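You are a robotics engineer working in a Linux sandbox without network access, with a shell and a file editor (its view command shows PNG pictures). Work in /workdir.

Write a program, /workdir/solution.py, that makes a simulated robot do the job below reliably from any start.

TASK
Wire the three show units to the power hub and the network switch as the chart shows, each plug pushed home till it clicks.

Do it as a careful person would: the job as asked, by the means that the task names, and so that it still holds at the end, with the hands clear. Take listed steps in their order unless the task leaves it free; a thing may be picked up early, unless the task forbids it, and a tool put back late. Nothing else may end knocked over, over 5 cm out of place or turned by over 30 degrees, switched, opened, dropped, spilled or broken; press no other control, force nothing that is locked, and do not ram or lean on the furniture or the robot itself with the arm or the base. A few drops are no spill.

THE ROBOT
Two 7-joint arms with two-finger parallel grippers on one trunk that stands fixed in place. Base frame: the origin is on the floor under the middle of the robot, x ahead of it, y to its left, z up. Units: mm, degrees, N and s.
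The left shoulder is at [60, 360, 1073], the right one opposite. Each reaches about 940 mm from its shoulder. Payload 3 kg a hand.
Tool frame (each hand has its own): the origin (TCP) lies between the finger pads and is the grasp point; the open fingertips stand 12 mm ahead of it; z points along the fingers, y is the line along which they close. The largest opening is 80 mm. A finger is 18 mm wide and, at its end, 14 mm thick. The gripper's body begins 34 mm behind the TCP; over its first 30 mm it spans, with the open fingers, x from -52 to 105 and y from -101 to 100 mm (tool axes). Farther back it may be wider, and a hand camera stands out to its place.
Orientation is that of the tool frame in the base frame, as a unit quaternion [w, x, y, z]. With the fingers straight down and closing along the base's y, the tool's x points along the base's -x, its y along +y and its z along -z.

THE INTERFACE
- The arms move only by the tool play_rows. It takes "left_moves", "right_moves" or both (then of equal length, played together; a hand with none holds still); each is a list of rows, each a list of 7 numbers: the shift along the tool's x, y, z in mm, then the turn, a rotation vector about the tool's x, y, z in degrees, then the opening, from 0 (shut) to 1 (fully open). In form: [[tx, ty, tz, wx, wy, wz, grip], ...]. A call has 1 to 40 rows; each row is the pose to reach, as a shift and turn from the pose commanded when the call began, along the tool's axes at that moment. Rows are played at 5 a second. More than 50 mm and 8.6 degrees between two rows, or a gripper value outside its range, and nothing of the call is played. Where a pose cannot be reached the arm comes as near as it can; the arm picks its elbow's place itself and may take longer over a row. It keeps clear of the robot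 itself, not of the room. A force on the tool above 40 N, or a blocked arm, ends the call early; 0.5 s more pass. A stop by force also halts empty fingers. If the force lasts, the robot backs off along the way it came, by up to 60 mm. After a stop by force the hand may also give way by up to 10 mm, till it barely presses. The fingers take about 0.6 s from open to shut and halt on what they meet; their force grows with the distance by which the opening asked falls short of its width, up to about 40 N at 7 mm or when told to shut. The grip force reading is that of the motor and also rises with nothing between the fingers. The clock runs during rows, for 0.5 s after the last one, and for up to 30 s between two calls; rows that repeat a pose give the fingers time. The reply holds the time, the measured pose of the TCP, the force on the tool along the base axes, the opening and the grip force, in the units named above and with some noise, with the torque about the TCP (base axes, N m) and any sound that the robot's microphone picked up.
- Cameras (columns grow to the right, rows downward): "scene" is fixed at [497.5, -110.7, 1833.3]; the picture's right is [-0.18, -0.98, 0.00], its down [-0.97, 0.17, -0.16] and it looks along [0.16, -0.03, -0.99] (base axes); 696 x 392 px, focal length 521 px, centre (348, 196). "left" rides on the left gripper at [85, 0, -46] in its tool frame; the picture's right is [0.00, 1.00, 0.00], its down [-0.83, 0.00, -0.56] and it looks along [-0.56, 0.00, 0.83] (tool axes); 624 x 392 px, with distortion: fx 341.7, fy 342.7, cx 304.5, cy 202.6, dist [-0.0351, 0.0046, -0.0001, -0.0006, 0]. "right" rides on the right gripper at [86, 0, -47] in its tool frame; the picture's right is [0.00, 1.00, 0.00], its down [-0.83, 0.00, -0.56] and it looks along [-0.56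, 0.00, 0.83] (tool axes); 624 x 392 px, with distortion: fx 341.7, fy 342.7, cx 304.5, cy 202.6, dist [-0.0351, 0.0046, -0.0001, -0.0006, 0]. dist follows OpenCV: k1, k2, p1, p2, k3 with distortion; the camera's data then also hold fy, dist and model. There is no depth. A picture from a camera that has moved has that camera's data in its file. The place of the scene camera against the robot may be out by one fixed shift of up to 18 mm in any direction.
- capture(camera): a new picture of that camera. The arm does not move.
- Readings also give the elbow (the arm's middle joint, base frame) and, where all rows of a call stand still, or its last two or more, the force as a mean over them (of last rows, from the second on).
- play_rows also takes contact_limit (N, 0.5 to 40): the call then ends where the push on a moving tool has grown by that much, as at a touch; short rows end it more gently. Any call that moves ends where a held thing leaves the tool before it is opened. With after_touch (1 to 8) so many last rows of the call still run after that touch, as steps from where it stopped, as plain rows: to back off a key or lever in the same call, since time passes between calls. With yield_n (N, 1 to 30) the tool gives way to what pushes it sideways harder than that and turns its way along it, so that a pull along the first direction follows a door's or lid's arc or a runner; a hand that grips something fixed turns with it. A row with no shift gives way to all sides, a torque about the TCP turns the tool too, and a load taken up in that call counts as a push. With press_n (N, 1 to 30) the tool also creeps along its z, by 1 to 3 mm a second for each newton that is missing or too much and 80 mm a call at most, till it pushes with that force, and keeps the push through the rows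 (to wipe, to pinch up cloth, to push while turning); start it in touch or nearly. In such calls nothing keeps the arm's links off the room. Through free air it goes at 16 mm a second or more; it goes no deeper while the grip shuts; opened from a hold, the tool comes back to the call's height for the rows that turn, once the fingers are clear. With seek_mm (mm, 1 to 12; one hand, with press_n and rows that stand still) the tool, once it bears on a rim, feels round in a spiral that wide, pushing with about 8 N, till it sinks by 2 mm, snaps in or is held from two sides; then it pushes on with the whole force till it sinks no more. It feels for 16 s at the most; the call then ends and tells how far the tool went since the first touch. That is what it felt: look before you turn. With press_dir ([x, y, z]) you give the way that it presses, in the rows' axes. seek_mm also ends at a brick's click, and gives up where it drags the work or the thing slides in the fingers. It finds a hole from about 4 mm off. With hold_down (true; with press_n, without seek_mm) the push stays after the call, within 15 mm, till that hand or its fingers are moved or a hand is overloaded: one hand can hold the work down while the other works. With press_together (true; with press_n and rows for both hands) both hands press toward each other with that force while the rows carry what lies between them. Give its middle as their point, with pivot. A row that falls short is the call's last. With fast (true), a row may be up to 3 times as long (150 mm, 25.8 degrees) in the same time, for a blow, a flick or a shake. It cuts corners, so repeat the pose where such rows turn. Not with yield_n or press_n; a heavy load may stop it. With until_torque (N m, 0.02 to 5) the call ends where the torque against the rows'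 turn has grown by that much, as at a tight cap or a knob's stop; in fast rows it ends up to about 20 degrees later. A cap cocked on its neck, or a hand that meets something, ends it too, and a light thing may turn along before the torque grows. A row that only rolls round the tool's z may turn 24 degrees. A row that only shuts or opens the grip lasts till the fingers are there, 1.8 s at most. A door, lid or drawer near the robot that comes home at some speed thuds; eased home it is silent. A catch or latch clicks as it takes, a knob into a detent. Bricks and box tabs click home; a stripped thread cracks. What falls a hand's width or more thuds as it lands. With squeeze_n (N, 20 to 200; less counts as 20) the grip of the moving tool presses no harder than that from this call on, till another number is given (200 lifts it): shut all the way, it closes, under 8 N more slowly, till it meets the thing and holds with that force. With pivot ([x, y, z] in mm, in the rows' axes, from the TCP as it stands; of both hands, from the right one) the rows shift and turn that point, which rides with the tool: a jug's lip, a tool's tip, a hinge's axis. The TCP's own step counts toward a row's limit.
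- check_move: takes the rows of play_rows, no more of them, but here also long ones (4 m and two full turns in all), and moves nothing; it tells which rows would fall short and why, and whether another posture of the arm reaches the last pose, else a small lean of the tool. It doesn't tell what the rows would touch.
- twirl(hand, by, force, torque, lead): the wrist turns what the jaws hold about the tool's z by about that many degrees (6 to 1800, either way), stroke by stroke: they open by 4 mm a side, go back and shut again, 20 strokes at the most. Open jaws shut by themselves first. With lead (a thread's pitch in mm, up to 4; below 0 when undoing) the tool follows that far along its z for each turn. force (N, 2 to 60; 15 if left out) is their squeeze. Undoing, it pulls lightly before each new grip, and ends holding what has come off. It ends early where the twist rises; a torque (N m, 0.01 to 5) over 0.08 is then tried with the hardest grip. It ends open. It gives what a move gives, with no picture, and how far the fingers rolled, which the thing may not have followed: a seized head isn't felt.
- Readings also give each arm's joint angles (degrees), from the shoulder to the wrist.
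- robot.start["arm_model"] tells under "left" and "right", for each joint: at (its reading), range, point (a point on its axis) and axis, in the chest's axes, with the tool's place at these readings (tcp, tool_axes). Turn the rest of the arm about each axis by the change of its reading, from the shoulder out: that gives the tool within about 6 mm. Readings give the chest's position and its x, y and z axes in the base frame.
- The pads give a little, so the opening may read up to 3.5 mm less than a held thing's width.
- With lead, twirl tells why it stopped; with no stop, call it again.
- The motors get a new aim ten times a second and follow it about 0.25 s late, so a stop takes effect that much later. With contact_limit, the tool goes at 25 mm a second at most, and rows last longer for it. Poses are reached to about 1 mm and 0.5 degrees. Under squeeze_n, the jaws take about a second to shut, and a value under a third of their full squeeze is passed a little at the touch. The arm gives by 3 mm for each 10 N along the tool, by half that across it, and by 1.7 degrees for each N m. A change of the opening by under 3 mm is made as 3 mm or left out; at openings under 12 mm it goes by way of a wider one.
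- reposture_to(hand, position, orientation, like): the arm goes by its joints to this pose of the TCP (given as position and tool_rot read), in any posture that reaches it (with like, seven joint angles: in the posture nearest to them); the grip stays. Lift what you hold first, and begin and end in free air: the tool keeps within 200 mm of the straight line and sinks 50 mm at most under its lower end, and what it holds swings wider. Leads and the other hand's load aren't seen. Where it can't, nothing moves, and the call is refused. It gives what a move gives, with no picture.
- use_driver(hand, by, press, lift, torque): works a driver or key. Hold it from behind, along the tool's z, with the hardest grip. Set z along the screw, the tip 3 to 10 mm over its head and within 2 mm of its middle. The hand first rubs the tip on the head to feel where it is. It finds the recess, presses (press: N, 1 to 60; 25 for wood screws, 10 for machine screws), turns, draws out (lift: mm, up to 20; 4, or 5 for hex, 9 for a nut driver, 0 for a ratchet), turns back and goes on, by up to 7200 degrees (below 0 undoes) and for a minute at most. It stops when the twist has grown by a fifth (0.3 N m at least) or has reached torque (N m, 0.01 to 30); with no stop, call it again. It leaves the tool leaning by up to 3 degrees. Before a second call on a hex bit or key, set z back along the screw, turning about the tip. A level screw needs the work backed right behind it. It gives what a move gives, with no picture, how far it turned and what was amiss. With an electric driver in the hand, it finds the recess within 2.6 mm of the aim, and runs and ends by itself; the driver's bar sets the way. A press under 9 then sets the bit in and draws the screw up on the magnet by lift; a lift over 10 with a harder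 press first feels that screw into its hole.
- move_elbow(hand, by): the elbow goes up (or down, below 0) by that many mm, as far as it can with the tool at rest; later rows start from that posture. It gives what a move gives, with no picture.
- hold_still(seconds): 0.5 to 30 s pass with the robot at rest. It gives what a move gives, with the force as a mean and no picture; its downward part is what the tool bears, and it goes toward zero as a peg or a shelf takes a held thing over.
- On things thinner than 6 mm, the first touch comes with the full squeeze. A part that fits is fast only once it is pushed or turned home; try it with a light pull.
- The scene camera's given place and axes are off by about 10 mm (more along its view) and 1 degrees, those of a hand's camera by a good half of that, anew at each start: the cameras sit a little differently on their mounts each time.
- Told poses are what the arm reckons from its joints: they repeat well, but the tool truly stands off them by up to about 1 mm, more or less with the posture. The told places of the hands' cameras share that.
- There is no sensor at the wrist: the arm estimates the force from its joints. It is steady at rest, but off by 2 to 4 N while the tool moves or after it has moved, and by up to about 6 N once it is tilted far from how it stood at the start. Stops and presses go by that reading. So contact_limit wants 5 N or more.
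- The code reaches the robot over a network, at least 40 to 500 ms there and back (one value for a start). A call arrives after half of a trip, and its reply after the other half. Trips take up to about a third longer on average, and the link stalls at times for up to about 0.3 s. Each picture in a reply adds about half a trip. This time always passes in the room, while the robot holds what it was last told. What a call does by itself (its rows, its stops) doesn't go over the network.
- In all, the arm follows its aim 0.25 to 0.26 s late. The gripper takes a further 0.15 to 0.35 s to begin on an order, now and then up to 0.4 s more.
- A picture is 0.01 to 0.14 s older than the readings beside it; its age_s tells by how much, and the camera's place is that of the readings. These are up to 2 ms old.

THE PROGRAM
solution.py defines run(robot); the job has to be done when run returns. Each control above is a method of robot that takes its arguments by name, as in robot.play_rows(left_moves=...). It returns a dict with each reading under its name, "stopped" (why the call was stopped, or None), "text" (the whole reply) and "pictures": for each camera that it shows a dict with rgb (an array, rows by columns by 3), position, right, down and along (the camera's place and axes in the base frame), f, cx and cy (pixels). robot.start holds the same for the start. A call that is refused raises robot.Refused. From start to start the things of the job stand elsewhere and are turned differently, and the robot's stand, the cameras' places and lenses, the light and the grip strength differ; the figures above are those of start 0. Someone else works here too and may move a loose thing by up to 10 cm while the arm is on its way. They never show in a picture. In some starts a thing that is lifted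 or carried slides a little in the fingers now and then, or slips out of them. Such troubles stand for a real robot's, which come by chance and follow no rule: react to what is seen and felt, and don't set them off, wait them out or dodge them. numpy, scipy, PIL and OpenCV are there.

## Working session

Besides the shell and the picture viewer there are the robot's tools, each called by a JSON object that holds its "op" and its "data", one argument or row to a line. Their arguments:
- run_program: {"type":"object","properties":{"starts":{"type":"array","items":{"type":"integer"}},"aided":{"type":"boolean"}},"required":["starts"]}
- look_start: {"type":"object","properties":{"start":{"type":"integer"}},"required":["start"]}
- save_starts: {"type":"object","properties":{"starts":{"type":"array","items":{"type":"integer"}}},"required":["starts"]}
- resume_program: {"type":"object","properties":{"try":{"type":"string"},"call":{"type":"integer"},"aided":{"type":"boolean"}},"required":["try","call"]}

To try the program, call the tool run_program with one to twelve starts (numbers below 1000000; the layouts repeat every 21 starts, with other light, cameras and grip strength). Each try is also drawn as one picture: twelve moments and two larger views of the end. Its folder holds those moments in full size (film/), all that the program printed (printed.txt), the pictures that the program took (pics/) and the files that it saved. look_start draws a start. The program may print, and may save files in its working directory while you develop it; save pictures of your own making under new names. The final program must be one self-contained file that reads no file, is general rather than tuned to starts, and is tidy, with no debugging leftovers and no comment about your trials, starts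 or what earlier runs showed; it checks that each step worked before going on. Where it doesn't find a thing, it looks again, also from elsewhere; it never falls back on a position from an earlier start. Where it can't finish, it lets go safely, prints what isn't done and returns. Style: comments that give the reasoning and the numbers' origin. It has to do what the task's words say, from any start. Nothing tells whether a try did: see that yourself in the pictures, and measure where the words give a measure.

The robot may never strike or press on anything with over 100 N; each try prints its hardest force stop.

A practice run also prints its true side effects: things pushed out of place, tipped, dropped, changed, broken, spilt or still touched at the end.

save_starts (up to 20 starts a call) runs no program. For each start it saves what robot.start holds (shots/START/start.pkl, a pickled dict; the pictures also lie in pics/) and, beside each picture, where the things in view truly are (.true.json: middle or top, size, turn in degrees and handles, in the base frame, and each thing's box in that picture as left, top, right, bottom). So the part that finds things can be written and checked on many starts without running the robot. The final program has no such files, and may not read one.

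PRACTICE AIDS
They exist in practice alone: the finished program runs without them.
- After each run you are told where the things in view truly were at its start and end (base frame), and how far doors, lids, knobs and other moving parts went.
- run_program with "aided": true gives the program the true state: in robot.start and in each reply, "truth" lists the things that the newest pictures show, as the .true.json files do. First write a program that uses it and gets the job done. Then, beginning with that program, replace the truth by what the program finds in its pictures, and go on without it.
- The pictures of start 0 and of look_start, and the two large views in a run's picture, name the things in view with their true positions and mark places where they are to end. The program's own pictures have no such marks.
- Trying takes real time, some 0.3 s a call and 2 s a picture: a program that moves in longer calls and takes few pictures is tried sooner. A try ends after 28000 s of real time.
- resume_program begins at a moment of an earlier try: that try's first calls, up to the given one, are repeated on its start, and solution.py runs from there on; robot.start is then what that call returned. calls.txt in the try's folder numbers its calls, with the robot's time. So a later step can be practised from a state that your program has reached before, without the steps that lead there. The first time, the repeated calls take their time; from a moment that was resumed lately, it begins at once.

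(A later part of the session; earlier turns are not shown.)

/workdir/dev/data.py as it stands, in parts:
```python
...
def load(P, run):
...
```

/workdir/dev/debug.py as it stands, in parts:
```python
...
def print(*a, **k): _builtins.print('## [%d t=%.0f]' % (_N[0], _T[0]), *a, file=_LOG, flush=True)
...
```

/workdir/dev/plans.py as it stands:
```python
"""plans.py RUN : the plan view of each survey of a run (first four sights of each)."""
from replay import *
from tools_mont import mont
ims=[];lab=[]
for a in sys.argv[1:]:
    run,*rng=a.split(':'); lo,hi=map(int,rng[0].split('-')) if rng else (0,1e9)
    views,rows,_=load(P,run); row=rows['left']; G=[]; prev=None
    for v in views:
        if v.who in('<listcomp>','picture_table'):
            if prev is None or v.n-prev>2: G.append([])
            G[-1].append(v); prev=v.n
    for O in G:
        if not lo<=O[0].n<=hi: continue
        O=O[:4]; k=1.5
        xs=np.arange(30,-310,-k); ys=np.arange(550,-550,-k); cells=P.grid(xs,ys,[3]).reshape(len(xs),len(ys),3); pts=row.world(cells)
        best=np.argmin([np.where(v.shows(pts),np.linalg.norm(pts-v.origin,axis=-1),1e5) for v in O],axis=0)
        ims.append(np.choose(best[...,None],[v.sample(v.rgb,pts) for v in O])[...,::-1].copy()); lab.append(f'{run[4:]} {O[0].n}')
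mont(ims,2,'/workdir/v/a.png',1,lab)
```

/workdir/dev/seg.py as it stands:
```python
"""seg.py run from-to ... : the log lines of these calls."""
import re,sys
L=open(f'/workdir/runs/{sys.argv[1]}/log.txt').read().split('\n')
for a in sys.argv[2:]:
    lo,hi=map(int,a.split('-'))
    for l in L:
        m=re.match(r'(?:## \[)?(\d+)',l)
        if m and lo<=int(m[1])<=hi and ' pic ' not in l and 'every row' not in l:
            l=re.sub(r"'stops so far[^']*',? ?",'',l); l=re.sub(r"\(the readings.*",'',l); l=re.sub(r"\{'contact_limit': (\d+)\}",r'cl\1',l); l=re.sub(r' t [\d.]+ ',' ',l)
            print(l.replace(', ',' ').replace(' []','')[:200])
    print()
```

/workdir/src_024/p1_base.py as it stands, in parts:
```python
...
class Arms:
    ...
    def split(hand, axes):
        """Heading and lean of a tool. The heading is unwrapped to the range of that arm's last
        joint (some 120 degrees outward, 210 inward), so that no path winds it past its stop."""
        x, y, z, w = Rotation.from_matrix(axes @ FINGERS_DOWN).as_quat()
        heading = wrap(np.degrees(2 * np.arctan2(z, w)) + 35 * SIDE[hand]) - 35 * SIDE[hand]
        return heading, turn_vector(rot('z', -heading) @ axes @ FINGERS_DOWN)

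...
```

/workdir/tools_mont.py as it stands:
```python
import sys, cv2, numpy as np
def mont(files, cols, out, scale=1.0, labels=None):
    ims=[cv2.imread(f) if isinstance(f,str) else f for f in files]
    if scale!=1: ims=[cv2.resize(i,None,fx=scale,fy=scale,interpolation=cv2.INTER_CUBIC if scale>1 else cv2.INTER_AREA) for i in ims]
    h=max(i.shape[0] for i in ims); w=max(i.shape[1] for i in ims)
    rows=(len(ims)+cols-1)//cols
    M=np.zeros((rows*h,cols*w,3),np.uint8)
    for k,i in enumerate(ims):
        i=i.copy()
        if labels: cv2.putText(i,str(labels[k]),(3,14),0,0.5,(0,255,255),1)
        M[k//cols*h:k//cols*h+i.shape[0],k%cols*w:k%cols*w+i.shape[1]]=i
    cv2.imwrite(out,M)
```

```bash
cd /workdir; cat src/p4_plan.py; cat dev/debug.py; cat /tmp/body.py; cat dev/mkexp.py; cat build.sh; cat dev/side.py
```

```text
# ----------------------------------------------------------------------------- planning a grasp
FINGERTIP = 12.0                # ahead of the TCP
CARRY_HEIGHT = 85.0             # of the TCP: hand, camera and plug then pass over the boxes
NOTHING = np.zeros((0, 3))
CORD = 4.4                      # thickness of a cord (3.8 for power, 4.7 for network)


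def hand_outline(gap):
    """Points of a hand that can meet the table or a box, in tool axes: the tapering fingers, the
    rail they run on, the body above it, a block at its front and the camera at its back."""
    fingers = [grid([-9, 9], [-out, -gap / 2, gap / 2, out], [z])
               for z, out in zip(np.linspace(FINGERTIP, -34, 6), np.linspace(14, 26, 6) + gap / 2)]
    return np.concatenate(fingers + [grid([-24, 24], np.linspace(-101, 101, 81), [-34.5]),
                                     grid([-33, 33], np.linspace(-101, 101, 21), [-42]),
                                     grid([-52], [-25, 0, 25], [-45]), grid([70, 88, 105], [-17, 17], [-34])])


def free_run(row, position, axes, outline, boxes=solids(1.5)):
    """How far a hand can go on along its fingers: till it meets the table or a screw tab, and till it
    meets a box. Below 0, it is too deep already."""
    points, way = row.local(position + outline @ axes.T), axes[:, 2] @ row.axes + 1e-9
    crossings = (boxes[:, :, None] - points) / way
    enter, leave = crossings.min(1).max(-1), crossings.max(1).min(-1)
    runs = np.where(enter < leave, enter, np.inf).min(1)
    return min(runs[len(BOXES):].min(), np.min(points[:, 2] / -way[2])), runs[:len(BOXES)].min()


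def run_onto(tops, position, axes, opening):
    """How far the fingertips can go on till they stand on one of these points."""
    x, y, z = ((tops - position) @ axes).T
    return z[(abs(x) < 10.5) & (abs(y) < opening / 2 + 15.5)].min(initial=99) - FINGERTIP


def strain(hand, position, axes, spare=2.0):
    """A cost for poses near the arm's full stretch or its last joint's stop; infinite beyond them.
    A swing of the elbow takes that joint's place for some 35 degrees."""
    azimuth = np.degrees(np.arctan2(position[1] - 360 * SIDE[hand], position[0] - 60))
    outward = SIDE[hand] * (Arms.split(hand, axes)[0] - azimuth)
    reach, excess = Arms.reach_left(hand, position, axes) - spare, max(outward - 115, -200 - outward, 0)
    return np.inf if reach < 0 or excess > 35 else max(20 - reach, 0) / 8 + excess / 8


@dataclass
class Hold:
    """How a plug sits in a hand: its middle and its axes, in tool axes."""
    centre: np.ndarray
    axes: np.ndarray

    def tool_for(self, centre, axes):
        tool = axes @ self.axes.T
        return centre - tool @ self.centre, tool


def hold_of(plug, position, axes):
    """The hold after a tool at this pose has shut. The pads centre the plug and turn its nearest
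    faces flat to them; its place and slope along the pads stay as they were."""
    ahead = axes.T @ plug.axes[:, 0]
    upright = FINGERS_DOWN @ rot('y', np.degrees(np.arctan2(ahead[2], -ahead[0])))
    return Hold(axes.T @ (plug.centre - position) * [1, 0, 1], upright @ rot('x', 90 * plug.quarters))


def at_socket(row, socket, hold, tip_before, above=0.0, lean=np.eye(3)):
    """The tool's pose when the held plug's tip is tip_before mm before its socket."""
    axes, tip = row.axes @ lean, row.sockets[socket] - tip_before * row.axes[:, 0] + above * UP
    return hold.tool_for(tip - Plug(SOCKETS[socket][1], None, 0).tip * axes[:, 0], axes)


@dataclass
class Grasp:
    hand: str
    plug: Plug                  # as it will lie to the hand; taken by its cord, it comes out straight
    position: np.ndarray
    axes: np.ndarray
    width: float                # of what is gripped
    opening: float
    depth: float                # by which the fingertips pass its axis
    direct: bool                # good enough to push the plug home with
    cost: float

    def back(self, distance):
        return self.position - distance * self.axes[:, 2], self.axes


def plan_grasps(row, hand, plug, socket, along, cords=NOTHING, plugs=NOTHING):
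    """Ways for a hand to take a plug, along mm ahead of its middle. The hand may lean about the plug
    to clear the boxes, and its fingers may stand on other cords, but not on other plugs; both cost
    depth. A round plug holds while the pads reach to its axis, a square one with less."""
    if along < -25:
        width, height, firm, least, rolls = CORD, CORD, np.inf, 1.0, (0, 4, 8)
    elif plug.lead in POWER:
        width, height, firm, least, rolls = 10.2, 10.2, 0.6, 0.3, (0, 4, 8, 11)
    else:
        width, height = (11.5, 14.0) if plug.quarters % 2 else (14.0, 11.5)
        firm, least, rolls = -1.0, -3.0, (0, 4, 8, 11, 14, 16)
    outline, point, grasps = hand_outline(width), plug.centre + along * plug.axes[:, 0], []
    pressed = cords * [1, 1, 0] + (row.table + CORD) * UP
    for pitch, side in product((10, 16, 22, 4, 0, -8, -16), (1, -1)):
        for roll in side * np.array(rolls)[side < 0:]:
            slant = abs(roll - plug.roll + 90 * plug.quarters) if width > 11 else 0.0
            axes = attitude(plug.heading, plug.tilt, roll) @ rot('y', -pitch) @ FINGERS_DOWN
            level = point - FINGERTIP * axes[:, 2]                  # the fingertips at the plug's axis
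            opening = max(width * np.cos(np.radians(slant)) + height * np.sin(np.radians(slant)) + 6.5, 13.0)
            depth, box_run = free_run(row, level, axes, outline)
            unhindered = min(depth, 5.0)
            depth = min(unhindered, run_onto(np.concatenate([pressed, plugs]), level, axes, opening))
            # Other cords between the jaws would be caught too, unless they pass under a plug's body.
            x, y, _ = abs((cords - level) @ axes).T
            raised = cords[:, 2] - max(row.table + 6.5, point[2])
            caught = np.sum((x < 11) & (y < opening / 2) & ((raised > 0) | (width == CORD))) > 3
            bent = np.sort(np.append(raised[(x < 11) & (y < opening / 2 + 15)], [0] * 4))[-4]
            if depth < least or box_run < depth + 1 or slant > 29 or caught:
                continue
            position = level + depth * axes[:, 2]
            cost = (strain(hand, position, axes) + 0.5 * max(3.5 - depth, 0) + 0.15 * max(slant - 14, 0) + 0.15 * bent
                    + 0.04 * abs(pitch - 10) + 0.04 * abs(roll) + 0.04 * abs(along + 3))
            home = np.inf
            if depth >= firm and -8 < along < -2 and pitch > 0 and not plug.quarters:
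                home = strain(hand, *at_socket(row, socket, hold_of(plug, position, axes), -10), spare=14)
            if cost < np.inf:
                grasps.append(Grasp(hand, plug, position, axes, width, opening, depth, home < np.inf, cost + min(home, 10)))
            if depth == unhindered and slant <= 14:                 # leaning further gains nothing
                break
    return grasps


def plan_rakes(row, hand, plug, pieces, plugs):
    """Ways to set the shut fingers down between a lead and the boxes, near its plug, to draw it away
    from them. The hand faces the boxes, and its lean lets the fingertips get close to them. Where
    there is no room behind the lead, they bear on its top, which moves it less far."""
    half = 5.1 if plug.lead in POWER else 7.0
    points = [(4, plug.centre - 4 * plug.axes[:, 0], half)] + [(distance, piece.centre, CORD / 2) for distance, piece in pieces]
    outline, rakes = hand_outline(0), []
    for (distance, point, half), pitch, short in product(points, (15, 19), (0, 3, 6, 9, 12)):
        axes = tool_axes(row.heading, pitch)
        slant = abs(row.axes[:, 1] @ plug.axes[:, 1] / (row.axes[:, 1] @ plug.axes[:, 0] + 1e-9))
        edge = point + (half + 2 + min(14 * slant, 14) - short) * row.axes[:, 0]
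        edge[2] = row.table + 1 if short < 3 else point[2] + half - 1
        position = edge - axes @ [9, 0, FINGERTIP]
        table_run, box_run = free_run(row, position, axes, outline)
        cost = strain(hand, position, axes) + distance / 25 + short + (pitch - 15) / 8
        if min(box_run, table_run + 2, run_onto(plugs, position, axes, 8)) > 0 and cost < np.inf:
            rakes.append(Grasp(hand, plug, position, axes, 0.0, 0.0, -short, False, cost))
    return rakes


def nearer_hand(place):
    return 'left' if place[1] > 0 else 'right'


def lead_sockets(lead):
    """A lead's two sockets, the left one first."""
    return [name for name, (_, colour) in SOCKETS.items() if colour == lead]


def lead_length(lead):
    """From plug to plug; as measured, 145 mm more than lies between its sockets and 355 at least."""
    left, right = (SOCKETS[name][0] for name in lead_sockets(lead))
    return max(left - right + 145.0, 355.0)


def final_loop(lead):
    """Where a lead will lie when both its plugs are in, in the row's axes: it leaves them 30 mm before
    the boxes and bows out like half an ellipse, which is about 2.15 times its half axes' diagonal long."""
    left, right = (SOCKETS[name][0] for name in lead_sockets(lead))
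    half_span, angles = (left - right) / 2, np.linspace(0, np.pi, 80)
    depth = np.sqrt(((lead_length(lead) - 55) / 2.15) ** 2 - half_span ** 2)
    return np.stack([-30 - depth * np.sin(angles) ** 0.8, (left + right) / 2 + half_span * np.cos(angles)], -1)


def would_cross(lead, start, end):
    """Whether a finished lead would lie on the straight line between two places, in the row's axes."""
    return cKDTree(final_loop(lead)).query(np.linspace(start[:2], end[:2], 120))[0].min() < 8


def would_hook(lead, place, far, socket):
    """Whether a finished lead would lie on the cord from place to far, and that plug then be carried
    over it to its socket. The two leads would be hooked round each other, which pulls them taut
    unless they have to cross anyway."""
    left, right = (SOCKETS[name][0] for name in lead_sockets(lead))
    must_cross = sum(right < SOCKETS[name][0] < left for name in lead_sockets(SOCKETS[socket][1])) == 1
    return not must_cross and would_cross(lead, place, far) and would_cross(lead, place, [-30, SOCKETS[socket][0]])

# ======== development harness (not part of the final program)
import pickle as _pickle, sys as _sys, time as _time, builtins as _builtins
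_LOG = open('log.txt', 'w'); _VIEWS = []; _N = [0]; _T = [0.0]; _T0 = _time.time()
def print(*a, **k): _builtins.print('## [%d t=%.0f]' % (_N[0], _T[0]), *a, file=_LOG, flush=True)
class _Spy:
    def __init__(s, r): s._r = r; s.start = r.start; s.Refused = r.Refused
    def __getattr__(s, name):
        def call(**k):
            _N[0] += 1
            fr = _sys._getframe(1); names = []
            while fr is not None and len(names) < 10: names.append(fr.f_code.co_name); fr = fr.f_back
            who = [f for f in names if f not in ('call', 'go', 'play', 'grip', 'look', 'travel', 'send', 'can_reach', '_spy_look', 'wrapped', '<dictcomp>', '<listcomp>', '<genexpr>')][:1]
            r = getattr(s._r, name)(**k); _T[0] = r.get('t', _T[0]); s.truth = r.get('truth')
            if name == 'capture':
                _builtins.print(_N[0], 'pic', k['camera'], who[0], file=_LOG, flush=True)
            else:
                hs = [h for h in HANDS if h + '_moves' in k] or [k.get('hand', 'left')]; h = hs[0]
                ex = [l[:150] if 'as much as was asked' not in l else 'touch' for l in r['text'].split('\n') if not l.startswith(('left_', 'right_', 'chest', 't:')) and 'joints allow' not in l]
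                o = {a: b for a, b in k.items() if 'moves' not in a and a not in ('press_dir', 'pivot')}
                if name == 'check_move': _builtins.print(_N[0], 'check', h, ex, file=_LOG, flush=True)
                else: _builtins.print(_N[0], who[0] if who else '', '+'.join(hs), o or '', 't', r['t'], r[h + '_position'], 'F', r[h + '_wrist_force'], 'gap', r[h + '_finger_gap'], ex or '', file=_LOG, flush=True)
            return r
        return call
_look = Arms.look
def _spy_look(self, hand):
    v = _look(self, hand); v.n = _N[0]
    _VIEWS.append(dict(n=_N[0], hand=hand, shot={k: x for k, x in v.shot.items() if k != 'rgb'}, fix=self.camera_fix[hand].copy(), tool=v.tool, gap=v.gap,
                       who=_sys._getframe(1).f_code.co_name, truth=self.robot.truth, tag=getattr(self, 'tag', None)))
    return v
Arms.look = _spy_look
_ROWS = {}; _calibrate = calibrate
def calibrate(arms, hand, middle):
    r = _calibrate(arms, hand, middle); _ROWS[hand] = (r.origin + [0, 0, SOCKET_HEIGHT], r.heading); print('row', hand, r.origin.round(1), round(r.heading, 2), arms.camera_fix[hand].round(2)); return r
np.set_printoptions(precision=1, suppress=True)
def _f(x): return '[' + ' '.join('%.1f' % v for v in x) + ']'
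Plug.__repr__ = lambda p: '%s%s h%.0f t%.1f r%.0f m%.2f' % (p.lead, _f(p.centre), p.heading, p.tilt, p.roll, p.match)
def _lean(axes):
    h = Arms.split('left', axes)[0]; z = attitude(h).T @ axes[:, 2]; return 'h%.0f p%.0f r%.0f' % (wrap(h), np.degrees(np.arctan2(z[0], -z[2])), np.degrees(np.arcsin(z[1])))
Grasp.__repr__ = lambda g: '%s %s %s w%.1f q%.1f %s c%.1f' % (g.hand, _f(g.position), _lean(g.axes), g.width, g.depth, 'DIRECT' if g.direct else 'move' if g.width else 'rake', g.cost)
Step.__repr__ = lambda s: '%s %r -> %s%s c%.1f' % (s.hand, s.plug, s.socket, ' DRAG' * s.drag + ' ASIDE' * s.aside, s.cost)
def _logged(owner, name, label):
    fn = getattr(owner, name) if owner else globals()[name]
    def wrapped(*a, **k):
        r = fn(*a, **k); print(label, r); return r
    if owner: setattr(owner, name, wrapped)
    else: globals()[name] = wrapped
_logged(Job, 'choose', 'step'); _logged(None, 'measure_plug', 'measured'); _logged(Job, 'find_grasp', 'grasp')
_inspect = Job.inspect; _JOB = []
def _spy_inspect(self):
    before = set(self.seated); proud = _inspect(self); _JOB[:] = [self]
    print('inspected', {k: round(float(x), 1) for k, x in proud.items()})
    for name in before - set(proud): print('unseated', name)
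    return proud
Job.inspect = _spy_inspect
_run = run
def run(robot):
    spy = _Spy(robot)
    try:
        _run(spy)
        if _JOB: _JOB[0].picture_table(LOOKOUTS[0])
    finally:
        _pickle.dump(dict(views=_VIEWS, rows=_ROWS, extra=globals().get('_EXTRA')), open('log.pkl', 'wb'))
        print('END real %.0f cpu %.0f' % (_time.time() - _T0, _time.process_time()))
arms = job.arms
job.clicked = {'hub 12 V','hub 19 V','server power','server network','node network','node power'}; job.seated = set(job.clicked)
print('joints', arms.reading['left_joint angles'], arms.reading['right_joint angles'])
job.survey(LOOKOUTS[:1])
job.park = lambda h: arms.travel({'left': (np.array([600., 230., 960.]), tool_axes(-90, 55))})
go = arms.go
def spy(hand, *p, **k):
    r = go(hand, *p, **k)
    if arms.gap('right') < 25: arms.look('left')
    return r
arms.go = spy
job.haul_in('green')
"""python3 dev/mkexp.py RUN body.py : solution.py = src + harness + a run() that restores the job's calibration."""
import sys,pickle,subprocess; sys.path[:0]=['/workdir','/workdir/dev']
from data import *
P=prod(); run=sys.argv[1]; views,rows,_=load(P,run); d=pickle.load(open(f'/workdir/runs/{run}/log.pkl','rb'))
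table=P.measure_table([v for v in views if v.who in('<listcomp>','picture_table')][:4],rows['left'])
fix={v['hand']:v['fix'].tolist() for v in d['views']}
src=f'''
def _run(robot):
    job = Job(robot); job.table = np.array({table.tolist()})
    job.rows = {{h: Row(np.array(r[0]), r[1]) for h, r in {({h:(r[0].tolist(),float(r[1])) for h,r in d['rows'].items()})}.items()}}
    _ROWS.update({{h: (r.origin + [0, 0, SOCKET_HEIGHT], r.heading) for h, r in job.rows.items()}})
    job.arms.camera_fix = {{h: np.array(f) for h, f in {fix}.items()}}
'''+''.join('    '+l for l in open(sys.argv[2]))
open('/tmp/exp.py','w').write(src); subprocess.run(['/workdir/build.sh','/tmp/exp.py'])
#!/bin/sh
cd /workdir && cat src/p*.py dev/debug.py $1 > solution.py && python3 -m py_compile solution.py
import cv2,glob,sys,os
sys.path.insert(0,'/workdir')
from tools_mont import mont
f=sorted(glob.glob(f'/workdir/runs/{sys.argv[1]}/pics/*_left.png'),key=lambda f:int(os.path.basename(f).split('_')[0]))[-int(sys.argv[2]):]
mont([cv2.imread(x)[::-1,::-1][60:,60:480].copy() for x in f],3,'/workdir/v/a.png',1.1,[x[-12:] for x in f])
```

```bash
cd /workdir; ls runs/024_start191; sed -n 185,235p runs/024_start191/calls.txt | cut -c1-220; python3 dev/seg.py 024_start191 190-232 | cut -c1-260; python3 - <<'E'
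import pickle,glob
f=glob.glob('/workdir/shots/*/start.pkl')
print(len(f))
for x in sorted(f)[:25]:
    s=pickle.load(open(x,'rb')); print(x.split('/')[-2], s['left_joint angles'], s['left_position'], s['right_joint angles'], s['right_position'])
print(s['arm_model'])
E
```

```text
calls.txt
film
film.png
log.pkl
log.txt
pics
printed.txt
solution.py
185 349.1 s capture
186 351.5 s play_rows
187 351.6 s capture
188 351.7 s capture
189 356.2 s play_rows
190 360.0 s play_rows
191 360.1 s capture
192 361.6 s play_rows
193 361.7 s capture
194 363.7 s play_rows
195 363.8 s capture
196 364.3 s check_move
197 366.3 s play_rows
198 367.7 s play_rows
199 370.5 s play_rows
200 372.1 s play_rows
201 376.0 s play_rows
202 393.5 s play_rows
203 407.6 s play_rows
204 409.2 s play_rows
205 420.7 s play_rows
206 422.1 s play_rows
207 423.7 s play_rows
208 425.7 s play_rows
209 425.8 s capture
210 425.9 s capture
211 428.3 s play_rows
212 428.4 s capture
213 428.5 s capture
214 432.9 s play_rows
215 435.1 s play_rows
216 435.2 s capture
217 436.9 s play_rows
218 437.0 s capture
219 439.1 s play_rows
220 439.2 s capture
221 439.7 s check_move
222 442.6 s play_rows
223 443.9 s play_rows
224 446.5 s play_rows
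225 448.1 s play_rows
226 452.0 s play_rows
227 456.5 s play_rows
228 457.9 s play_rows
229 462.1 s play_rows
230 463.5 s play_rows
231 465.1 s play_rows
232 466.9 s play_rows
233 466.9 s capture
234 467.1 s capture
235 470.1 s play_rows
190 look_closely left  [675.7 407.3 845.4] F [-0.3 -1.1 1.0] gap 80.1 
192 look_closely left  [786.1 415.7 844.9] F [0.5 -0.8 0.1] gap 80.1 
194 look_closely left  [726.7 470.7 830.7] F [2.0 -1.8 -0.5] gap 80.1 
## [195 t=364] measured red[731.6 415.9 743.7] h94 t-0.2 r0 m0.87
## [196 t=364] grasp left [731.9 411.4 752.5] h94 p10 r-0 w10.2 q3.1 DIRECT c0.2
197 touch_down left  [732.9 404.1 791.2] F [0.4 -1.8 1.8] gap 17.1 
198 touch_down left  [732.5 408.3 774.9] F [1.2 -1.0 0.0] gap 17.1 
199 touch_down left cl8 [732.3 411.3 753.6] F [-2.1 -3.8 3.6] gap 17.4 
200 pick left  [732.1 411.2 753.5] F [-3.4 -2.7 3.6] gap 9.0 
201 pick left cl16 [733.9 381.6 822.5] F [-2.0 -0.8 0.3] gap 9.0 
202 draw_out left cl14 [557.4 240.2 1034.6] F [-0.1 -2.0 -0.1] gap 9.0 
203 push_home left cl14 [762.0 288.2 782.2] F [0.8 0.1 -0.2] gap 9.0 
204 push_home left cl10 [772.5 289.0 782.2] F [-1.5 0.0 1.1] gap 9.0 
205 press left {'seek_mm': 5 'press_n': 27} [784.3 289.1 782.9] F [-0.8 0.5 -0.1] gap 9.0 ['the left tool went since the first touch: [9.4 -0.1 0.5]' 'heard: snap' 'stopped in row 5 (left hand): it sa
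206 let_go left  [784.3 289.1 782.9] F [-0.5 -0.4 0.9] gap 21.9 
207 withdraw left  [781.4 289.1 848.6] F [0.6 -0.6 0.1] gap 21.9 
208 picture_table left+right  [596.1 138.9 946.2] F [0.5 -0.3 0.1] gap 80.1 
211 picture_table left+right  [596.3 423.0 945.1] F [-0.4 -0.7 1.1] gap 80.1 
## [213 t=428] step left red[771.1 111.9 745.1] h-5 t0.0 r0 m0.80 -> server power c0.8
214 park right  [595.9 -424.9 947.2] F [0.1 -0.3 -0.5] gap 79.8 
215 look_closely left  [771.5 167.6 844.3] F [-0.6 -1.4 0.3] gap 80.1 
217 look_closely left  [761.8 57.8 845.3] F [1.9 -2.2 2.0] gap 80.1 
219 look_closely left  [778.1 93.4 834.9] F [1.0 -0.4 0.3] gap 80.1 ['left hand out of reach approached as far as the arm can: row 3 (row 3: joint 1 at its end (1 is at the shoulder); short by 16.0 mm
## [220 t=439] measured red[771.0 110.5 745.6] h-7 t0.8 r0 m0.82
## [221 t=439] grasp left [761.7 111.7 753.2] h-7 p17 r-0 w10.2 q3.9 DIRECT c0.4
222 touch_down left  [751.3 113.0 791.5] F [-0.3 -1.7 2.2] gap 17.1 
223 touch_down left  [754.9 112.8 774.1] F [-0.4 -1.6 2.5] gap 17.1 
224 touch_down left cl8 [761.4 110.8 755.5] F [-3.1 -0.6 5.5] gap 17.1 
225 pick left  [761.7 111.1 755.5] F [-0.8 -2.2 3.4] gap 8.7 
226 pick left cl16 [727.1 116.1 823.0] F [1.2 -1.5 0.6] gap 8.7 
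227 push_home left cl14 [757.5 162.4 782.4] F [1.6 -1.8 1.2] gap 8.7 
228 push_home left cl10 [768.5 162.1 783.4] F [-1.2 -1.9 0.7] gap 8.7 
229 press left {'seek_mm': 5 'press_n': 27} [780.7 163.4 783.6] F [-1.7 -0.2 -0.9] gap 8.7 ['the left tool went since the first touch: [9.0 0.2 0.4]' 'heard: snap' 'stopped in row 5 (left hand): it sa
230 let_go left  [780.7 163.4 783.6] F [-0.7 -0.1 -0.7] gap 21.9 
231 withdraw left  [774.5 162.7 848.8] F [-0.9 -0.1 0.8] gap 21.9 
232 picture_table left+right  [596.2 138.8 945.4] F [0.5 -0.6 -2.2] gap 80.1 

26
0 [12.8, 12.0, 3.7, 111.5, -0.9, 56.6, 16.9] [635.8, 191.3, 1015.3] [5.2, -26.4, 4.8, 146.0, 2.5, 60.4, 8.3] [449.6, -288.8, 1067.2]
1 [7.8, -22.0, 9.2, 142.7, 4.0, 59.2, 14.2] [459.9, 234.1, 1063.4] [14.5, -0.1, 7.6, 112.9, 0.1, 67.2, 21.9] [574.9, -149.8, 1110.3]
10 [6.6, -6.6, 6.2, 122.8, 0.8, 63.6, 12.4] [561.7, 243.6, 1093.2] [5.1, -5.9, 4.8, 124.6, 0.5, 61.2, 9.6] [566.2, -270.9, 1076.3]
11 [-6.3, -6.9, 3.2, 125.0, 0.5, 61.8, -3.5] [568.9, 387.4, 1081.1] [17.1, 1.0, 4.3, 120.2, -0.1, 58.8, 21.6] [569.1, -160.2, 1051.5]
12 [11.5, -6.9, 7.2, 122.2, 0.9, 64.6, 18.3] [546.7, 192.8, 1099.3] [5.4, -4.0, 1.8, 132.7, 0.2, 51.3, 7.0] [555.6, -297.6, 1011.0]
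13 [-1.7, -9.3, 1.8, 123.9, 0.3, 65.5, 0.0] [561.7, 358.0, 1106.9] [19.2, 6.9, 4.6, 113.4, -0.6, 59.7, 24.0] [592.5, -127.3, 1047.5]
14 [3.9, -4.8, 2.0, 120.4, 0.2, 64.4, 5.8] [582.8, 305.9, 1095.9] [5.7, 3.6, 4.9, 123.2, -0.4, 53.1, 10.8] [597.9, -259.7, 1011.8]
15 [6.9, -23.6, 8.3, 146.8, 4.0, 56.6, 12.3] [449.7, 252.0, 1045.6] [17.7, -4.2, 4.9, 122.7, 0.4, 61.5, 22.3] [543.4, -158.0, 1075.9]
16 [8.0, -12.2, 5.7, 134.3, 1.5, 57.9, 13.0] [517.2, 245.8, 1058.2] [18.2, 12.1, 3.7, 103.1, -0.9, 64.8, 22.2] [633.9, -132.5, 1069.0]
17 [14.3, -11.4, 6.5, 138.2, 1.6, 53.3, 19.6] [492.7, 194.6, 1028.1] [16.4, -7.5, 5.9, 124.6, 0.9, 62.9, 21.8] [528.9, -165.6, 1088.0]
18 [8.3, 0.0, 5.0, 124.3, 0.0, 55.7, 13.2] [580.0, 237.7, 1033.9] [2.8, -9.4, 4.7, 133.5, 0.9, 55.8, 6.9] [537.9, -296.4, 1043.8]
19 [8.7, -0.6, 2.8, 117.2, 0.0, 63.3, 11.4] [596.8, 251.2, 1084.3] [10.2, -17.5, 8.9, 134.1, 3.0, 63.4, 17.3] [485.6, -207.0, 1092.9]
2 [4.9, -3.7, 2.1, 127.2, 0.1, 56.4, 6.8] [572.0, 297.7, 1043.2] [11.1, -2.4, 4.6, 115.0, 0.2, 67.4, 15.6] [582.8, -212.0, 1113.9]
20 [12.8, -11.3, 5.7, 135.0, 1.4, 56.3, 17.6] [507.0, 208.8, 1047.4] [6.6, -16.8, 9.2, 133.4, 3.0, 63.3, 14.1] [497.9, -230.3, 1092.9]
21 [11.7, 4.7, 4.7, 122.3, -0.5, 53.0, 16.7] [590.5, 205.0, 1008.9] [5.6, -21.3, 6.9, 148.9, 3.1, 52.4, 10.0] [455.3, -272.4, 1020.9]
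22 [0.8, -14.8, 4.9, 137.3, 1.5, 57.4, 4.7] [513.3, 313.0, 1055.6] [17.0, 5.7, 5.3, 115.9, -0.6, 58.4, 22.6] [589.3, -144.0, 1041.6]
23 [2.9, -2.4, 0.6, 122.2, 0.0, 60.2, 3.4] [590.5, 328.3, 1066.2] [21.7, -7.1, 5.7, 124.3, 0.8, 62.7, 26.9] [512.7, -123.8, 1087.6]
3 [5.1, -17.5, 7.0, 144.3, 2.6, 53.1, 10.2] [479.1, 268.8, 1027.2] [15.8, -6.2, 5.4, 135.3, 0.7, 50.8, 20.5] [513.3, -183.8, 1010.8]
4 [12.7, -18.0, 8.2, 136.8, 2.9, 61.1, 19.1] [475.1, 197.4, 1078.8] [6.3, -24.4, 5.4, 145.7, 2.5, 58.6, 9.8] [455.4, -276.3, 1058.6]
42 [20.3, -0.5, 4.3, 122.0, 0.0, 58.6, 24.6] [549.1, 135.9, 1052.2] [-2.2, -1.7, 0.1, 128.7, 0.0, 53.0, -2.1] [576.9, -378.9, 1018.9]
43 [6.0, 8.5, 3.7, 112.9, -0.6, 58.6, 10.0] [638.8, 262.7, 1036.4] [11.5, -6.5, 5.6, 124.3, 0.7, 62.1, 16.8] [549.0, -207.6, 1083.2]
5 [13.1, -12.9, 6.2, 136.5, 1.6, 56.4, 18.2] [497.0, 205.4, 1048.1] [7.6, -1.5, 4.6, 122.1, 0.1, 59.4, 12.0] [582.7, -247.3, 1059.1]
6 [0.3, 2.0, 0.1, 125.3, 0.0, 52.7, 0.5] [597.1, 355.7, 1012.2] [16.2, 4.6, 5.0, 120.4, -0.5, 55.0, 21.5] [579.8, -159.1, 1021.8]
7 [1.2, 2.5, 0.1, 123.6, 0.0, 53.9, 1.3] [603.0, 347.7, 1018.5] [12.5, -15.0, 9.1, 136.0, 2.8, 58.8, 19.8] [484.5, -188.1, 1064.2]
8 [-1.0, -20.4, 4.7, 135.2, 1.8, 65.2, 2.7] [497.5, 327.6, 1104.5] [14.5, -1.2, 4.2, 129.4, 0.1, 51.9, 18.6] [549.1, -194.5, 1010.9]
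{'left': {'at': [-0.95, -20.45, 4.74, 135.21, 1.79, 65.15, 2.67], 'range': [[-164.0, 164.0], [-99.0, 99.0], [-164.0, 164.0], [6.0, 174.0], [-164.0, 164.0], [-33.0, 179.0], [-209.0, 119.0]], 'point': [[60.0, 360.0, 0.0], [60.0, 360.0, 0.0], [-50.4, 358.2, 296.1], [26.8, 352.6, 324.8], [409.3, 331.8, 238.5], [409.3, 331.8, 238.5], [497.3, 327.6, 131.5]], 'axis': [[0.0, 0.0, -1.0], [-0.0166, 0.9999, 0.0], [0.3493, 0.0058, -0.937], [0.0609, 0.9977, 0.0289], [-0.9066, 0.0432, 0.4197], [0.0478, 0.9989, 0.0005], [-0.0006, -0.0004, 1.0]], 'slides': [False, False, False, False, False, False, False], 'tcp': [497.4, 327.6, 31.5], 'tool_axes': [[-1.0, 0.0012, -0.0006], [0.0012, 1.0, 0.0004], [0.0006, 0.0004, -1.0]]}, 'right': {'at': [14.54, -1.23, 4.16, 129.42, 0.08, 51.87, 18.62], 'range': [[-164.0, 164.0], [-99.0, 99.0], [-164.0, 164.0], [6.0, 174.0], [-164.0, 164.0], [-33.0, 179.0], [-209.0, 119.0]], 'point': [[60.0, -360.0, 0.0], [60.0, -360.0, 0.0], [53.4, -361.7, 315.9], [131.6, -335.2, 317.7], [465.8, -222.4, 145.1], [465.8, -222.4, 145.1], [549.1, -194.3, 38.0]], 'axis': [[0.0, 0.0, 1.0], [-0.2511, 0.968, 0.0], [-0.0208, -0.0054, 0.9998], [-0.3207, 0.9472, -0.0016], [0.7447, 0.2511, -0.6183], [-0.3199, 0.9475, -0.0005], [-0.0008, -0.0008, -1.0]], 'slides': [False, False, False, False, False, False, False], 'tcp': [549.0, -194.4, -62.0], 'tool_axes': [[-1.0, -0.0006, 0.0008], [-0.0006, 1.0, -0.0008], [-0.0008, -0.0008, -1.0]]}}
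```

```bash
cd /workdir; python3 dev/steps.py 024_start191 | cut -c1-200 | head -70; sed -n 1,400p runs/024_start191/log.txt | grep -n "out of reach" | cut -c1-420 | head
```

```text
== 024_start191
  43 R blue[695 -413 745] h-90 m0.74 -> switch 3 DRAG | z746.1 t-0.7 r1 m0.84 | p9 r-0 w14.0 q4.5 D c0.0 gap13.2 draw_out SNAP
  68 R blue[660 -77 745] h68 m0.72 -> miner network | z746.0 t-1.3 r2 m0.84 | p3 r4 w14.0 q2.8 D c0.8 gap13.2 SNAP
  92 R green[772 -376 745] h-85 m0.55 -> switch 2 | z746.7 t-1.8 r-2 m0.80 | p-10 r-0 w14.0 q4.6 move c11.2 gap13.2 lay_down
 116 R green[723 30 745] h91 m0.56 -> node network | z746.5 t-0.8 r1 m0.78 | p9 r-16 w14.0 q-1.0 D c3.4 gap13.2 nosnap SNAP
 141 R green[678 -354 745] h-84 m0.59 -> switch 2 | z747.9 t-9.2 r2 m0.78 | p1 r-0 w14.0 q5.0 D c0.0 gap13.2 SNAP
 165 L yellow[665 216 745] h82 m0.49 -> server network ASIDE | z744.6 t-1.6 r-0 m0.70 | p2 r-4 w14.0 q2.3 D c1.0 gap13.2 lay_down
 188 L red[731 416 745] h94 m0.75 -> hub 12 V DRAG | z743.7 t-0.2 r0 m0.87 | p10 r-0 w10.2 q3.1 D c0.2 gap9.0 draw_out SNAP
 213 L red[771 111 745] h-5 m0.80 -> server power | z745.6 t0.8 r0 m0.82 | p17 r-0 w10.2 q3.9 D c0.4 gap8.7 SNAP
 237 L white[674 32 745] h-91 m0.85 -> node power | z746.3 t-0.5 r0 m0.65 | p10 r-0 w10.2 q5.0 D c0.2 gap9.0 lay_down
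 263 L white[683 6 745] h-47 m0.89 -> node power | z745.6 t1.2 r0 m0.78 | p11 r0 w10.2 q4.7 D c0.2 gap8.7 lay_down
 289 L white[679 1 745] h-69 m0.86 -> node power | z745.8 t-0.1 r0 m0.71 | p10 r0 w10.2 q5.0 D c0.2 gap8.7 lay_down
 315 L white[706 309 745] h54 m0.66 -> hub 19 V | z746.0 t-2.9 r0 m0.73 | p7 r-8 w10.2 q3.4 D c3.0 gap8.7 nosnap nosnap lay_down
 344 L white[680 -12 745] h-56 m0.88 -> node power | z745.9 t1.0 r0 m0.74 | p11 r-0 w10.2 q5.0 D c0.2 gap8.7 lay_down
 370 L white[679 -15 745] h-69 m0.86 -> node power ASIDE | z746.1 t0.5 r0 m0.71 | p10 r0 w10.2 q5.0 D c0.2 gap8.7 lay_down
 394 R yellow[592 -289 745] h-95 m0.63 -> switch 1 | z746.4 t-0.8 r2 m0.71 | p9 r-0 w14.0 q4.8 D c0.0 gap13.2 SNAP
 417 L yellow[582 174 745] h94 m0.63 -> server network | z744.3 t-2.5 r-2 m0.69 | p15 r0 w0.0 q0.0 rake c0.2 rake
 455 L yellow[546 160 745] h107 m0.72 -> server network | z745.3 t-2.6 r-1 m0.74 | p15 r0 w0.0 q0.0 rake c0.2 rake thud lay_down
 524 L yellow[689 182 745] h79 m0.61 -> server network | z751.8 t3.4 r-13 m0.75 | p15 r0 w0.0 q0.0 rake c0.2 rake
 569 L yellow[651 177 745] h91 m0.67 -> server network | z745.7 t0.6 r-7 m0.73 | p15 r0 w0.0 q0.0 rake c0.2 rake
 614 L yellow[613 173 745] h104 m0.75 -> server network | z743.9 t-1.7 r-2 m0.72 | p15 r0 w0.0 q0.0 rake c0.2 rake
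 659 L yellow[579 166 745] h114 m0.70 -> server network | z744.7 t-2.2 r-4 m0.73 | p15 r0 w0.0 q0.0 rake c0.2 rake
 696 R yellow[546 152 745] h128 m0.72 -> server network | z745.4 t0.2 r0 m0.62 | p10 r0 w4.4 q3.5 move c11.3 gap3.3 lay_down
 730 L yellow[607 139 745] h79 m0.76 -> server network | z745.2 t-5.6 r-1 m0.78 | p15 r0 w0.0 q0.0 rake c0.2 rake
 775 L yellow[575 141 745] h94 m0.69 -> server network | z744.1 t-4.8 r-2 m0.76 | p15 r0 w0.0 q0.0 rake c0.2 rake
 820 L yellow[540 142 745] h100 m0.71 -> server network | z744.6 t-4.0 r-5 m0.75 | p15 r0 w0.0 q0.0 rake c0.2 rake lay_down
 889 L yellow[651 182 745] h103 m0.71 -> server network | z744.6 t-2.6 r-2 m0.73 | p15 r0 w0.0 q0.0 rake c0.2 rake
 934 L yellow[616 177 745] h106 m0.75 -> server network | z744.7 t-2.3 r-2 m0.72 | p15 r0 w0.0 q0.0 rake c0.2 rake
 979 L white[635 -53 745] h-60 m0.83 -> node power | z746.6 t0.9 r0 m0.70 | p11 r8 w10.2 q3.1 D c0.7 gap8.7 lay_down
1011 L white[575 277 745] h75 m0.88 -> hub 19 V | z745.0 t0.3 r0 m0.81 | p4 r-0 w10.2 q5.0 D c0.2 gap9.0 SNAP
1044 L white[605 -20 745] h-93 m0.85 -> node power | z746.1 t0.1 r0 m0.71 | p10 r8 w10.2 q2.8 D c0.8 gap8.7 lay_down
1076 L white[677 -22 745] h-76 m0.89 -> node power | z746.2 t0.2 r0 m0.71 | p10 r0 w10.2 q5.0 D c0.2 gap9.0 lay_down
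1108 L white[676 -21 745] h-77 m0.89 -> node power | z746.4 t-0.4 r0 m0.69 | p10 r0 w10.2 q5.0 D c0.2 gap9.0 lay_down
1140 L white[677 -22 745] h-76 m0.88 -> node power | z746.3 t-0.7 r0 m0.72 | p9 r0 w10.2 q5.0 D c0.2 gap9.0 lay_down
1172 L white[677 -22 745] h-76 m0.89 -> node power | z746.6 t-0.2 r0 m0.69 | p10 r0 w10.2 q5.0 D c0.2 gap8.7 FORCE:pick lay_down
1202 L white[677 -25 745] h-77 m0.89 -> node power | z746.7 t-0.3 r0 m0.71 | p10 r0 w10.2 q5.0 D c0.2 gap9.0 lay_down
1234 L white[676 -22 745] h-75 m0.89 -> node power | z746.3 t-0.3 r0 m0.72 | p10 r0 w10.2 q5.0 D c0.2 gap9.0 lay_down
1266 L white[678 -23 745] h-76 m0.89 -> node power | z746.2 t-0.3 r0 m0.70 | p10 r-0 w10.2 q5.0 D c0.2 gap9.0 lay_down
1298 L white[676 -23 745] h-75 m0.89 -> node power | z746.1 t-0.1 r0 m0.70 | p10 r0 w10.2 q5.0 D c0.2 gap9.0 lay_down
[1318 t=1930] Stopped: too many steps failed. Not plugged in: hub 5 V, server network, node power, miner power
[1319 t=1934] END real 2149 cpu 180
243:219 look_closely left  t 439.1 [778.1, 93.4, 834.9] F [1.0, -0.4, 0.3] gap 80.1 ['left hand out of reach, approached as far as the arm can: row 3 (row 3: joint 1 at its end (1 is at the shoulder); short by 16.0 mm and 5.0 degrees)']
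270:243 look_closely left  t 481.6 [654.2, 0.7, 835.4] F [-0.9, -1.8, 2.0] gap 80.1 ['left hand out of reach, approached as far as the arm can: row 4 (row 4: joint 1 at its end (1 is at the shoulder); short by 13.0 mm and 5.0 degrees)']
280:251 push_home left {'contact_limit': 14} t 498.1 [749.8, 22.8, 807.0] F [0.7, -2.6, 0.4] gap 9.0 ['left hand out of reach, approached as far as the arm can: row 17 (row 17: joint 1, 2 at its end (1 is at the shoulder); short by 13.0 mm and 0.0 degre']
299:269 look_closely left  t 529.2 [675.9, -28.8, 838.1] F [0.7, -0.4, -0.3] gap 80.1 ['left hand out of reach, approached as far as the arm can: row 2 (row 2: joint 1 at its end (1 is at the shoulder); short by 19.0 mm and 4.0 degrees)']
309:277 push_home left {'contact_limit': 14} t 545.5 [749.0, 23.3, 809.6] F [-1.4, -1.1, -0.5] gap 8.7 ['left hand out of reach, approached as far as the arm can: row 10 (row 10: joint 1, 2 at its end (1 is at the shoulder); short by 14.0 mm and 0.0 degre']
328:295 look_closely left  t 576.1 [659.2, -29.7, 838.9] F [0.5, -4.6, 0.2] gap 79.8 ['left hand out of reach, approached as far as the arm can: row 2 (row 2: joint 1 at its end (1 is at the shoulder); short by 4.0 mm and 1.0 degrees)']
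338:303 push_home left {'contact_limit': 14} t 593.0 [751.9, 22.7, 807.8] F [1.3, -1.0, -0.7] gap 9.0 ['left hand out of reach, approached as far as the arm can: row 13 (row 13: joint 1, 2 at its end (1 is at the shoulder); short by 13.0 mm and 0.0 degre']
372:334 lay_down left {'contact_limit': 14} t 662.2 [674.2, 318.4, 811.9] F [-0.3, -2.6, -0.6] gap 8.7 ['left hand out of reach, approached as far as the arm can: row 15 (row 15: joint 1, 7 at its end (1 is at the shoulder); short by 4.0 mm and 3.0 degree']
373:335 lay_down left  t 663.0 [674.7, 319.0, 807.5] F [-0.5, -3.0, -0.3] gap 8.7 ['left hand out of reach, approached as far as the arm can: row 1 (row 1: joint 1, 7 at its end (1 is at the shoulder); short by 6.0 mm and 1.0 degrees)']
374:336 lay_down left {'contact_limit': 7} t 664.8 [675.2, 321.4, 795.5] F [-1.9, -1.3, 0.2] gap 8.7 ['left hand out of reach, approached as far as the arm can: row 6 (row 6: joint 1, 7 at its end (1 is at the shoulder); short by 4.0 mm and 1.0 degrees)']
```

```bash
cd /workdir; python3 dev/steps.py 024_start209 | cut -c1-200 | head -30; cd dev; python3 plans.py 024_start209:200-330; for r in 015 016 017 019 024; do python3 - <<E
import glob,re
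for f in sorted(glob.glob('/workdir/runs/${r}_*/log.txt')):
    if '191' in f: continue
    L=open(f).read().split('\n')
    for i,l in enumerate(L):
        if ' grasp ' in l and ' rake ' in l: print(f.split('/')[-2], L[i-1][:110] if 'measured' in L[i-1] else [x for x in L[:i] if 'measured' in x][-1][:110], '|', l[:100])
E
done
```

```text
== 024_start209
  43 R green[690 -131 744] h99 m0.55 -> node network | z747.0 t-1.8 r4 m0.77 | p8 r-0 w14.0 q5.0 D c0.0 gap13.1 SNAP
  67 R green[724 -447 744] h-64 m0.60 -> switch 2 | z746.3 t-1.3 r1 m0.79 | p9 r11 w14.0 q0.3 D c2.1 gap12.9 SNAP
  91 L red[764 309 744] h88 m0.76 -> hub 12 V DRAG | z744.0 t0.3 r0 m0.86 | p4 r4 w10.2 q1.5 D c1.4 gap8.7 draw_out SNAP
 115 L red[707 -20 744] h-35 m0.82 -> server power | z748.3 t-2.8 r0 m0.86 | p7 r-0 w10.2 q4.0 D c0.0 gap9.0 SNAP
 139 L yellow[665 59 744] h87 m0.45 -> server network ASIDE | z744.9 t-1.9 r1 m0.67 | p8 r-4 w14.0 q3.1 D c0.8 gap13.1 lay_down
 163 R white[689 5 744] h-104 m0.81 -> node power | z747.2 t-2.4 r0 m0.54 | p2 r8 w10.2 q2.7 D c3.4 gap8.7 SNAP
 186 L white[712 228 744] h79 m0.72 -> hub 19 V | z745.4 t0.0 r0 m0.53 | p4 r-11 w10.2 q2.3 D c1.3 gap8.7 SNAP
 209 R black[757 -308 744] h-79 m0.44 -> miner power cinf | z746.2 t1.8 r0 m0.67 | p15 r-0 w0.0 q0.0 rake c0.2 rake
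 231 R black[694 -304 744] h-103 m0.39 -> miner power | z746.1 t2.4 r0 m0.54 | p2 r-8 w10.2 q2.3 move c13.0
 250 R black[694 -306 744] h-103 m0.33 -> miner power | z746.0 t1.0 r0 m0.57 | p15 r-0 w0.0 q0.0 rake c0.2 rake POP:picture_table
 273 R yellow[615 64 744] h95 m0.61 -> server network | z745.9 t-1.2 r4 m0.69 | p15 r-0 w14.0 q3.1 D c0.6 gap13.1 SNAP
[309 t=612] unseated switch 2 lay_down
 453 R yellow[657 -409 744] h-76 m0.68 -> switch 1 | z746.2 t-0.8 r1 m0.69 | p3 r-11 w14.0 q0.6 D c2.2 gap13.3 SNAP
 483 R black[649 -312 744] h-102 m0.69 -> miner power | z746.0 t1.0 r0 m0.67 | p11 r0 w10.2 q3.5 D c0.0 gap9.0 SNAP
 513 L black[656 278 744] h100 m0.62 -> hub 5 V | z745.1 t1.1 r0 m0.81 | p11 r0 w10.2 q4.5 D c0.0 gap9.0 SNAP
 543 R blue[583 -28 744] h99 m0.76 -> miner network | z746.6 t-1.5 r2 m0.85 | p8 r-0 w14.0 q4.6 D c0.0 gap13.1 SNAP
 573 R blue[580 -447 744] h-84 m0.80 -> switch 3 | z746.3 t-1.6 r1 m0.84 | p8 r-0 w14.0 q4.4 D c0.0 gap13.1 SNAP
 603 None
 637 R green[805 -201 744] h-108 m0.25 -> switch 2 cinf | None
 656 None
 684 R green[804 -201 744] h-113 m0.26 -> switch 2 cinf | None
 703 R green[787 -210 744] h2 m0.08 -> switch 2 | None
 722 None
 756 None
[778 t=1429] Stopped: the remaining plugs are not in sight. Not plugged in: switch 2
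[785 t=1440] END real 1596 cpu 119
015_start106 ## [524 t=1086] measured blue[657.1 -87.9 748.6] h92 t-3.4 r-16 m0.81 | ## [529 t=1091] grasp right [672.6 -91.9 755.4] h0 p15 r-0 w0.0 q0.0 rake c0.2
015_start106 ## [553 t=1133] measured blue[658.3 -79.0 746.6] h91 t-0.7 r-5 m0.82 | ## [558 t=1139] grasp right [673.2 -82.9 755.4] h0 p15 r-0 w0.0 q0.0 rake c0.2
015_start111 ## [195 t=373] measured yellow[774.2 -257.4 745.5] h-81 t1.3 r-85 m0.66 | ## [200 t=378] grasp right [774.2 -200.3 755.8] h0 p15 r0 w0.0 q0.0 rake c2.3
015_start114 ## [320 t=561] measured blue[826.1 -91.6 821.2] h-56 t-68.8 r144 m0.55 | ## [325 t=567] grasp right [849.8 -90.4 845.2] h-0 p19 r-0 w0.0 q-3.0 rake c3.7
015_start118 ## [309 t=660] measured yellow[762.7 -268.8 746.4] h-77 t-2.1 r-2 m0.64 | ## [314 t=666] grasp right [778.7 -265.0 755.9] h-0 p19 r0 w0.0 q0.0 rake c0.7
015_start120 ## [191 t=325] measured red[746.0 123.5 744.2] h-90 t0.8 r0 m0.85 | ## [196 t=329] grasp left [758.8 127.5 753.8] h0 p15 r0 w0.0 q0.0 rake c0.2
015_start120 ## [214 t=359] measured red[716.9 126.7 743.6] h-103 t0.4 r0 m0.84 | ## [219 t=363] grasp left [733.9 130.6 753.8] h0 p15 r0 w0.0 q0.0 rake c0.2
015_start122 ## [50 t=72] measured yellow[754.4 -165.0 747.1] h-87 t1.4 r7 m0.62 | ## [55 t=76] grasp right [769.5 -161.1 754.3] h-0 p15 r0 w0.0 q0.0 rake c0.2
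015_start125 ## [170 t=343] measured black[756.1 -304.5 745.4] h-80 t1.3 r0 m0.66 | ## [175 t=347] grasp right [770.5 -300.5 755.0] h-0 p15 r0 w0.0 q0.0 rake c0.2
016_start105 ## [172 t=312] measured white[759.1 223.1 744.8] h71 t-1.0 r0 m0.60 | ## [177 t=316] grasp left [775.4 219.3 754.0] h-0 p15 r-0 w0.0 q0.0 rake c0.2
016_start109 ## [153 t=313] measured green[735.8 -126.9 746.2] h97 t-1.2 r4 m0.80 | ## [158 t=319] grasp right [752.5 -130.9 755.5] h0 p15 r0 w0.0 q0.0 rake c0.2
016_start113 ## [165 t=320] measured white[642.3 318.0 745.2] h89 t-0.5 r0 m0.62 | ## [170 t=325] grasp left [655.1 314.0 753.8] h-0 p15 r-0 w0.0 q0.0 rake c0.2
016_start123 ## [213 t=423] measured green[749.9 -130.5 746.6] h88 t-1.3 r4 m0.81 | ## [218 t=428] grasp right [764.9 -134.5 755.2] h-0 p15 r-0 w0.0 q0.0 rake c0.2
016_start146 ## [169 t=311] measured black[757.7 -307.6 745.8] h-80 t1.1 r0 m0.66 | ## [174 t=315] grasp right [772.2 -303.7 755.4] h-0 p15 r-0 w0.0 q0.0 rake c0.2
016_start146 ## [192 t=345] measured black[722.9 -308.6 745.9] h-96 t0.3 r0 m0.56 | ## [197 t=350] grasp right [737.3 -304.7 755.4] h-0 p15 r-0 w0.0 q0.0 rake c0.2
017_start151 ## [159 t=337] measured green[734.1 -124.8 746.3] h97 t-0.8 r4 m0.77 | ## [164 t=342] grasp right [750.7 -128.8 754.7] h0 p15 r0 w0.0 q0.0 rake c0.2
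017_start151 ## [368 t=763] measured yellow[652.8 -330.7 745.3] h-74 t0.9 r4 m0.40 | ## [373 t=769] grasp right [670.3 -326.8 754.7] h0 p15 r0 w0.0 q0.0 rake c0.2
017_start151 ## [461 t=953] measured black[674.6 -300.4 745.9] h-80 t-0.8 r0 m0.47 | ## [466 t=960] grasp right [689.0 -296.4 754.7] h0 p15 r0 w0.0 q0.0 rake c0.2
017_start153 ## [286 t=679] measured yellow[756.5 -241.0 746.3] h-79 t-1.7 r-3 m0.65 | ## [291 t=685] grasp right [762.5 -207.6 755.9] h0 p15 r0 w0.0 q0.0 rake c1.4
017_start167 ## [246 t=522] measured black[756.9 -306.0 745.2] h-80 t1.6 r0 m0.65 | ## [251 t=526] grasp right [771.3 -302.1 755.2] h-0 p15 r0 w0.0 q0.0 rake c0.2
019_start160 ## [241 t=503] measured yellow[761.2 -261.6 745.9] h-74 t-1.2 r-2 m0.58 | ## [246 t=508] grasp right [759.3 -206.0 755.0] h0 p15 r0 w0.0 q0.0 rake c2.3
019_start164 ## [50 t=79] measured yellow[757.6 -163.7 747.7] h-87 t1.4 r6 m0.62 | ## [55 t=84] grasp right [772.8 -159.8 755.4] h-0 p15 r-0 w0.0 q0.0 rake c0.2
019_start172 ## [169 t=333] measured green[733.5 -125.8 746.6] h97 t-0.8 r4 m0.77 | ## [174 t=338] grasp right [750.2 -129.8 755.1] h-0 p15 r0 w0.0 q0.0 rake c0.2
024_start193 ## [152 t=259] measured green[735.8 -125.9 747.2] h96 t-0.7 r3 m0.79 | ## [157 t=263] grasp right [752.4 -129.9 756.4] h0 p15 r-0 w0.0 q0.0 rake c0.2
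024_start193 ## [357 t=620] measured black[702.2 -306.7 748.5] h-74 t-4.0 r0 m0.51 | ## [362 t=624] grasp right [717.9 -302.9 756.4] h0 p15 r-0 w0.0 q0.0 rake c0.2
024_start195 ## [239 t=501] measured yellow[760.6 -243.3 746.4] h-78 t-0.3 r-4 m0.58 | ## [244 t=507] grasp right [766.3 -210.1 754.6] h-0 p15 r0 w0.0 q0.0 rake c1.4
024_start198 ## [204 t=397] measured red[759.3 71.7 743.7] h-92 t0.5 r0 m0.85 | ## [209 t=402] grasp left [772.5 75.6 753.4] h-0 p15 r-0 w0.0 q0.0 rake c0.2
024_start209 ## [215 t=442] measured black[755.5 -308.2 746.2] h-80 t1.8 r0 m0.67 | ## [220 t=447] grasp right [770.0 -304.2 755.7] h0 p15 r-0 w0.0 q0.0 rake c0.2
024_start209 ## [257 t=514] measured black[693.1 -306.9 746.0] h-103 t1.0 r0 m0.57 | ## [262 t=519] grasp right [710.0 -303.0 755.7] h0 p15 r-0 w0.0 q0.0 rake c0.2
```

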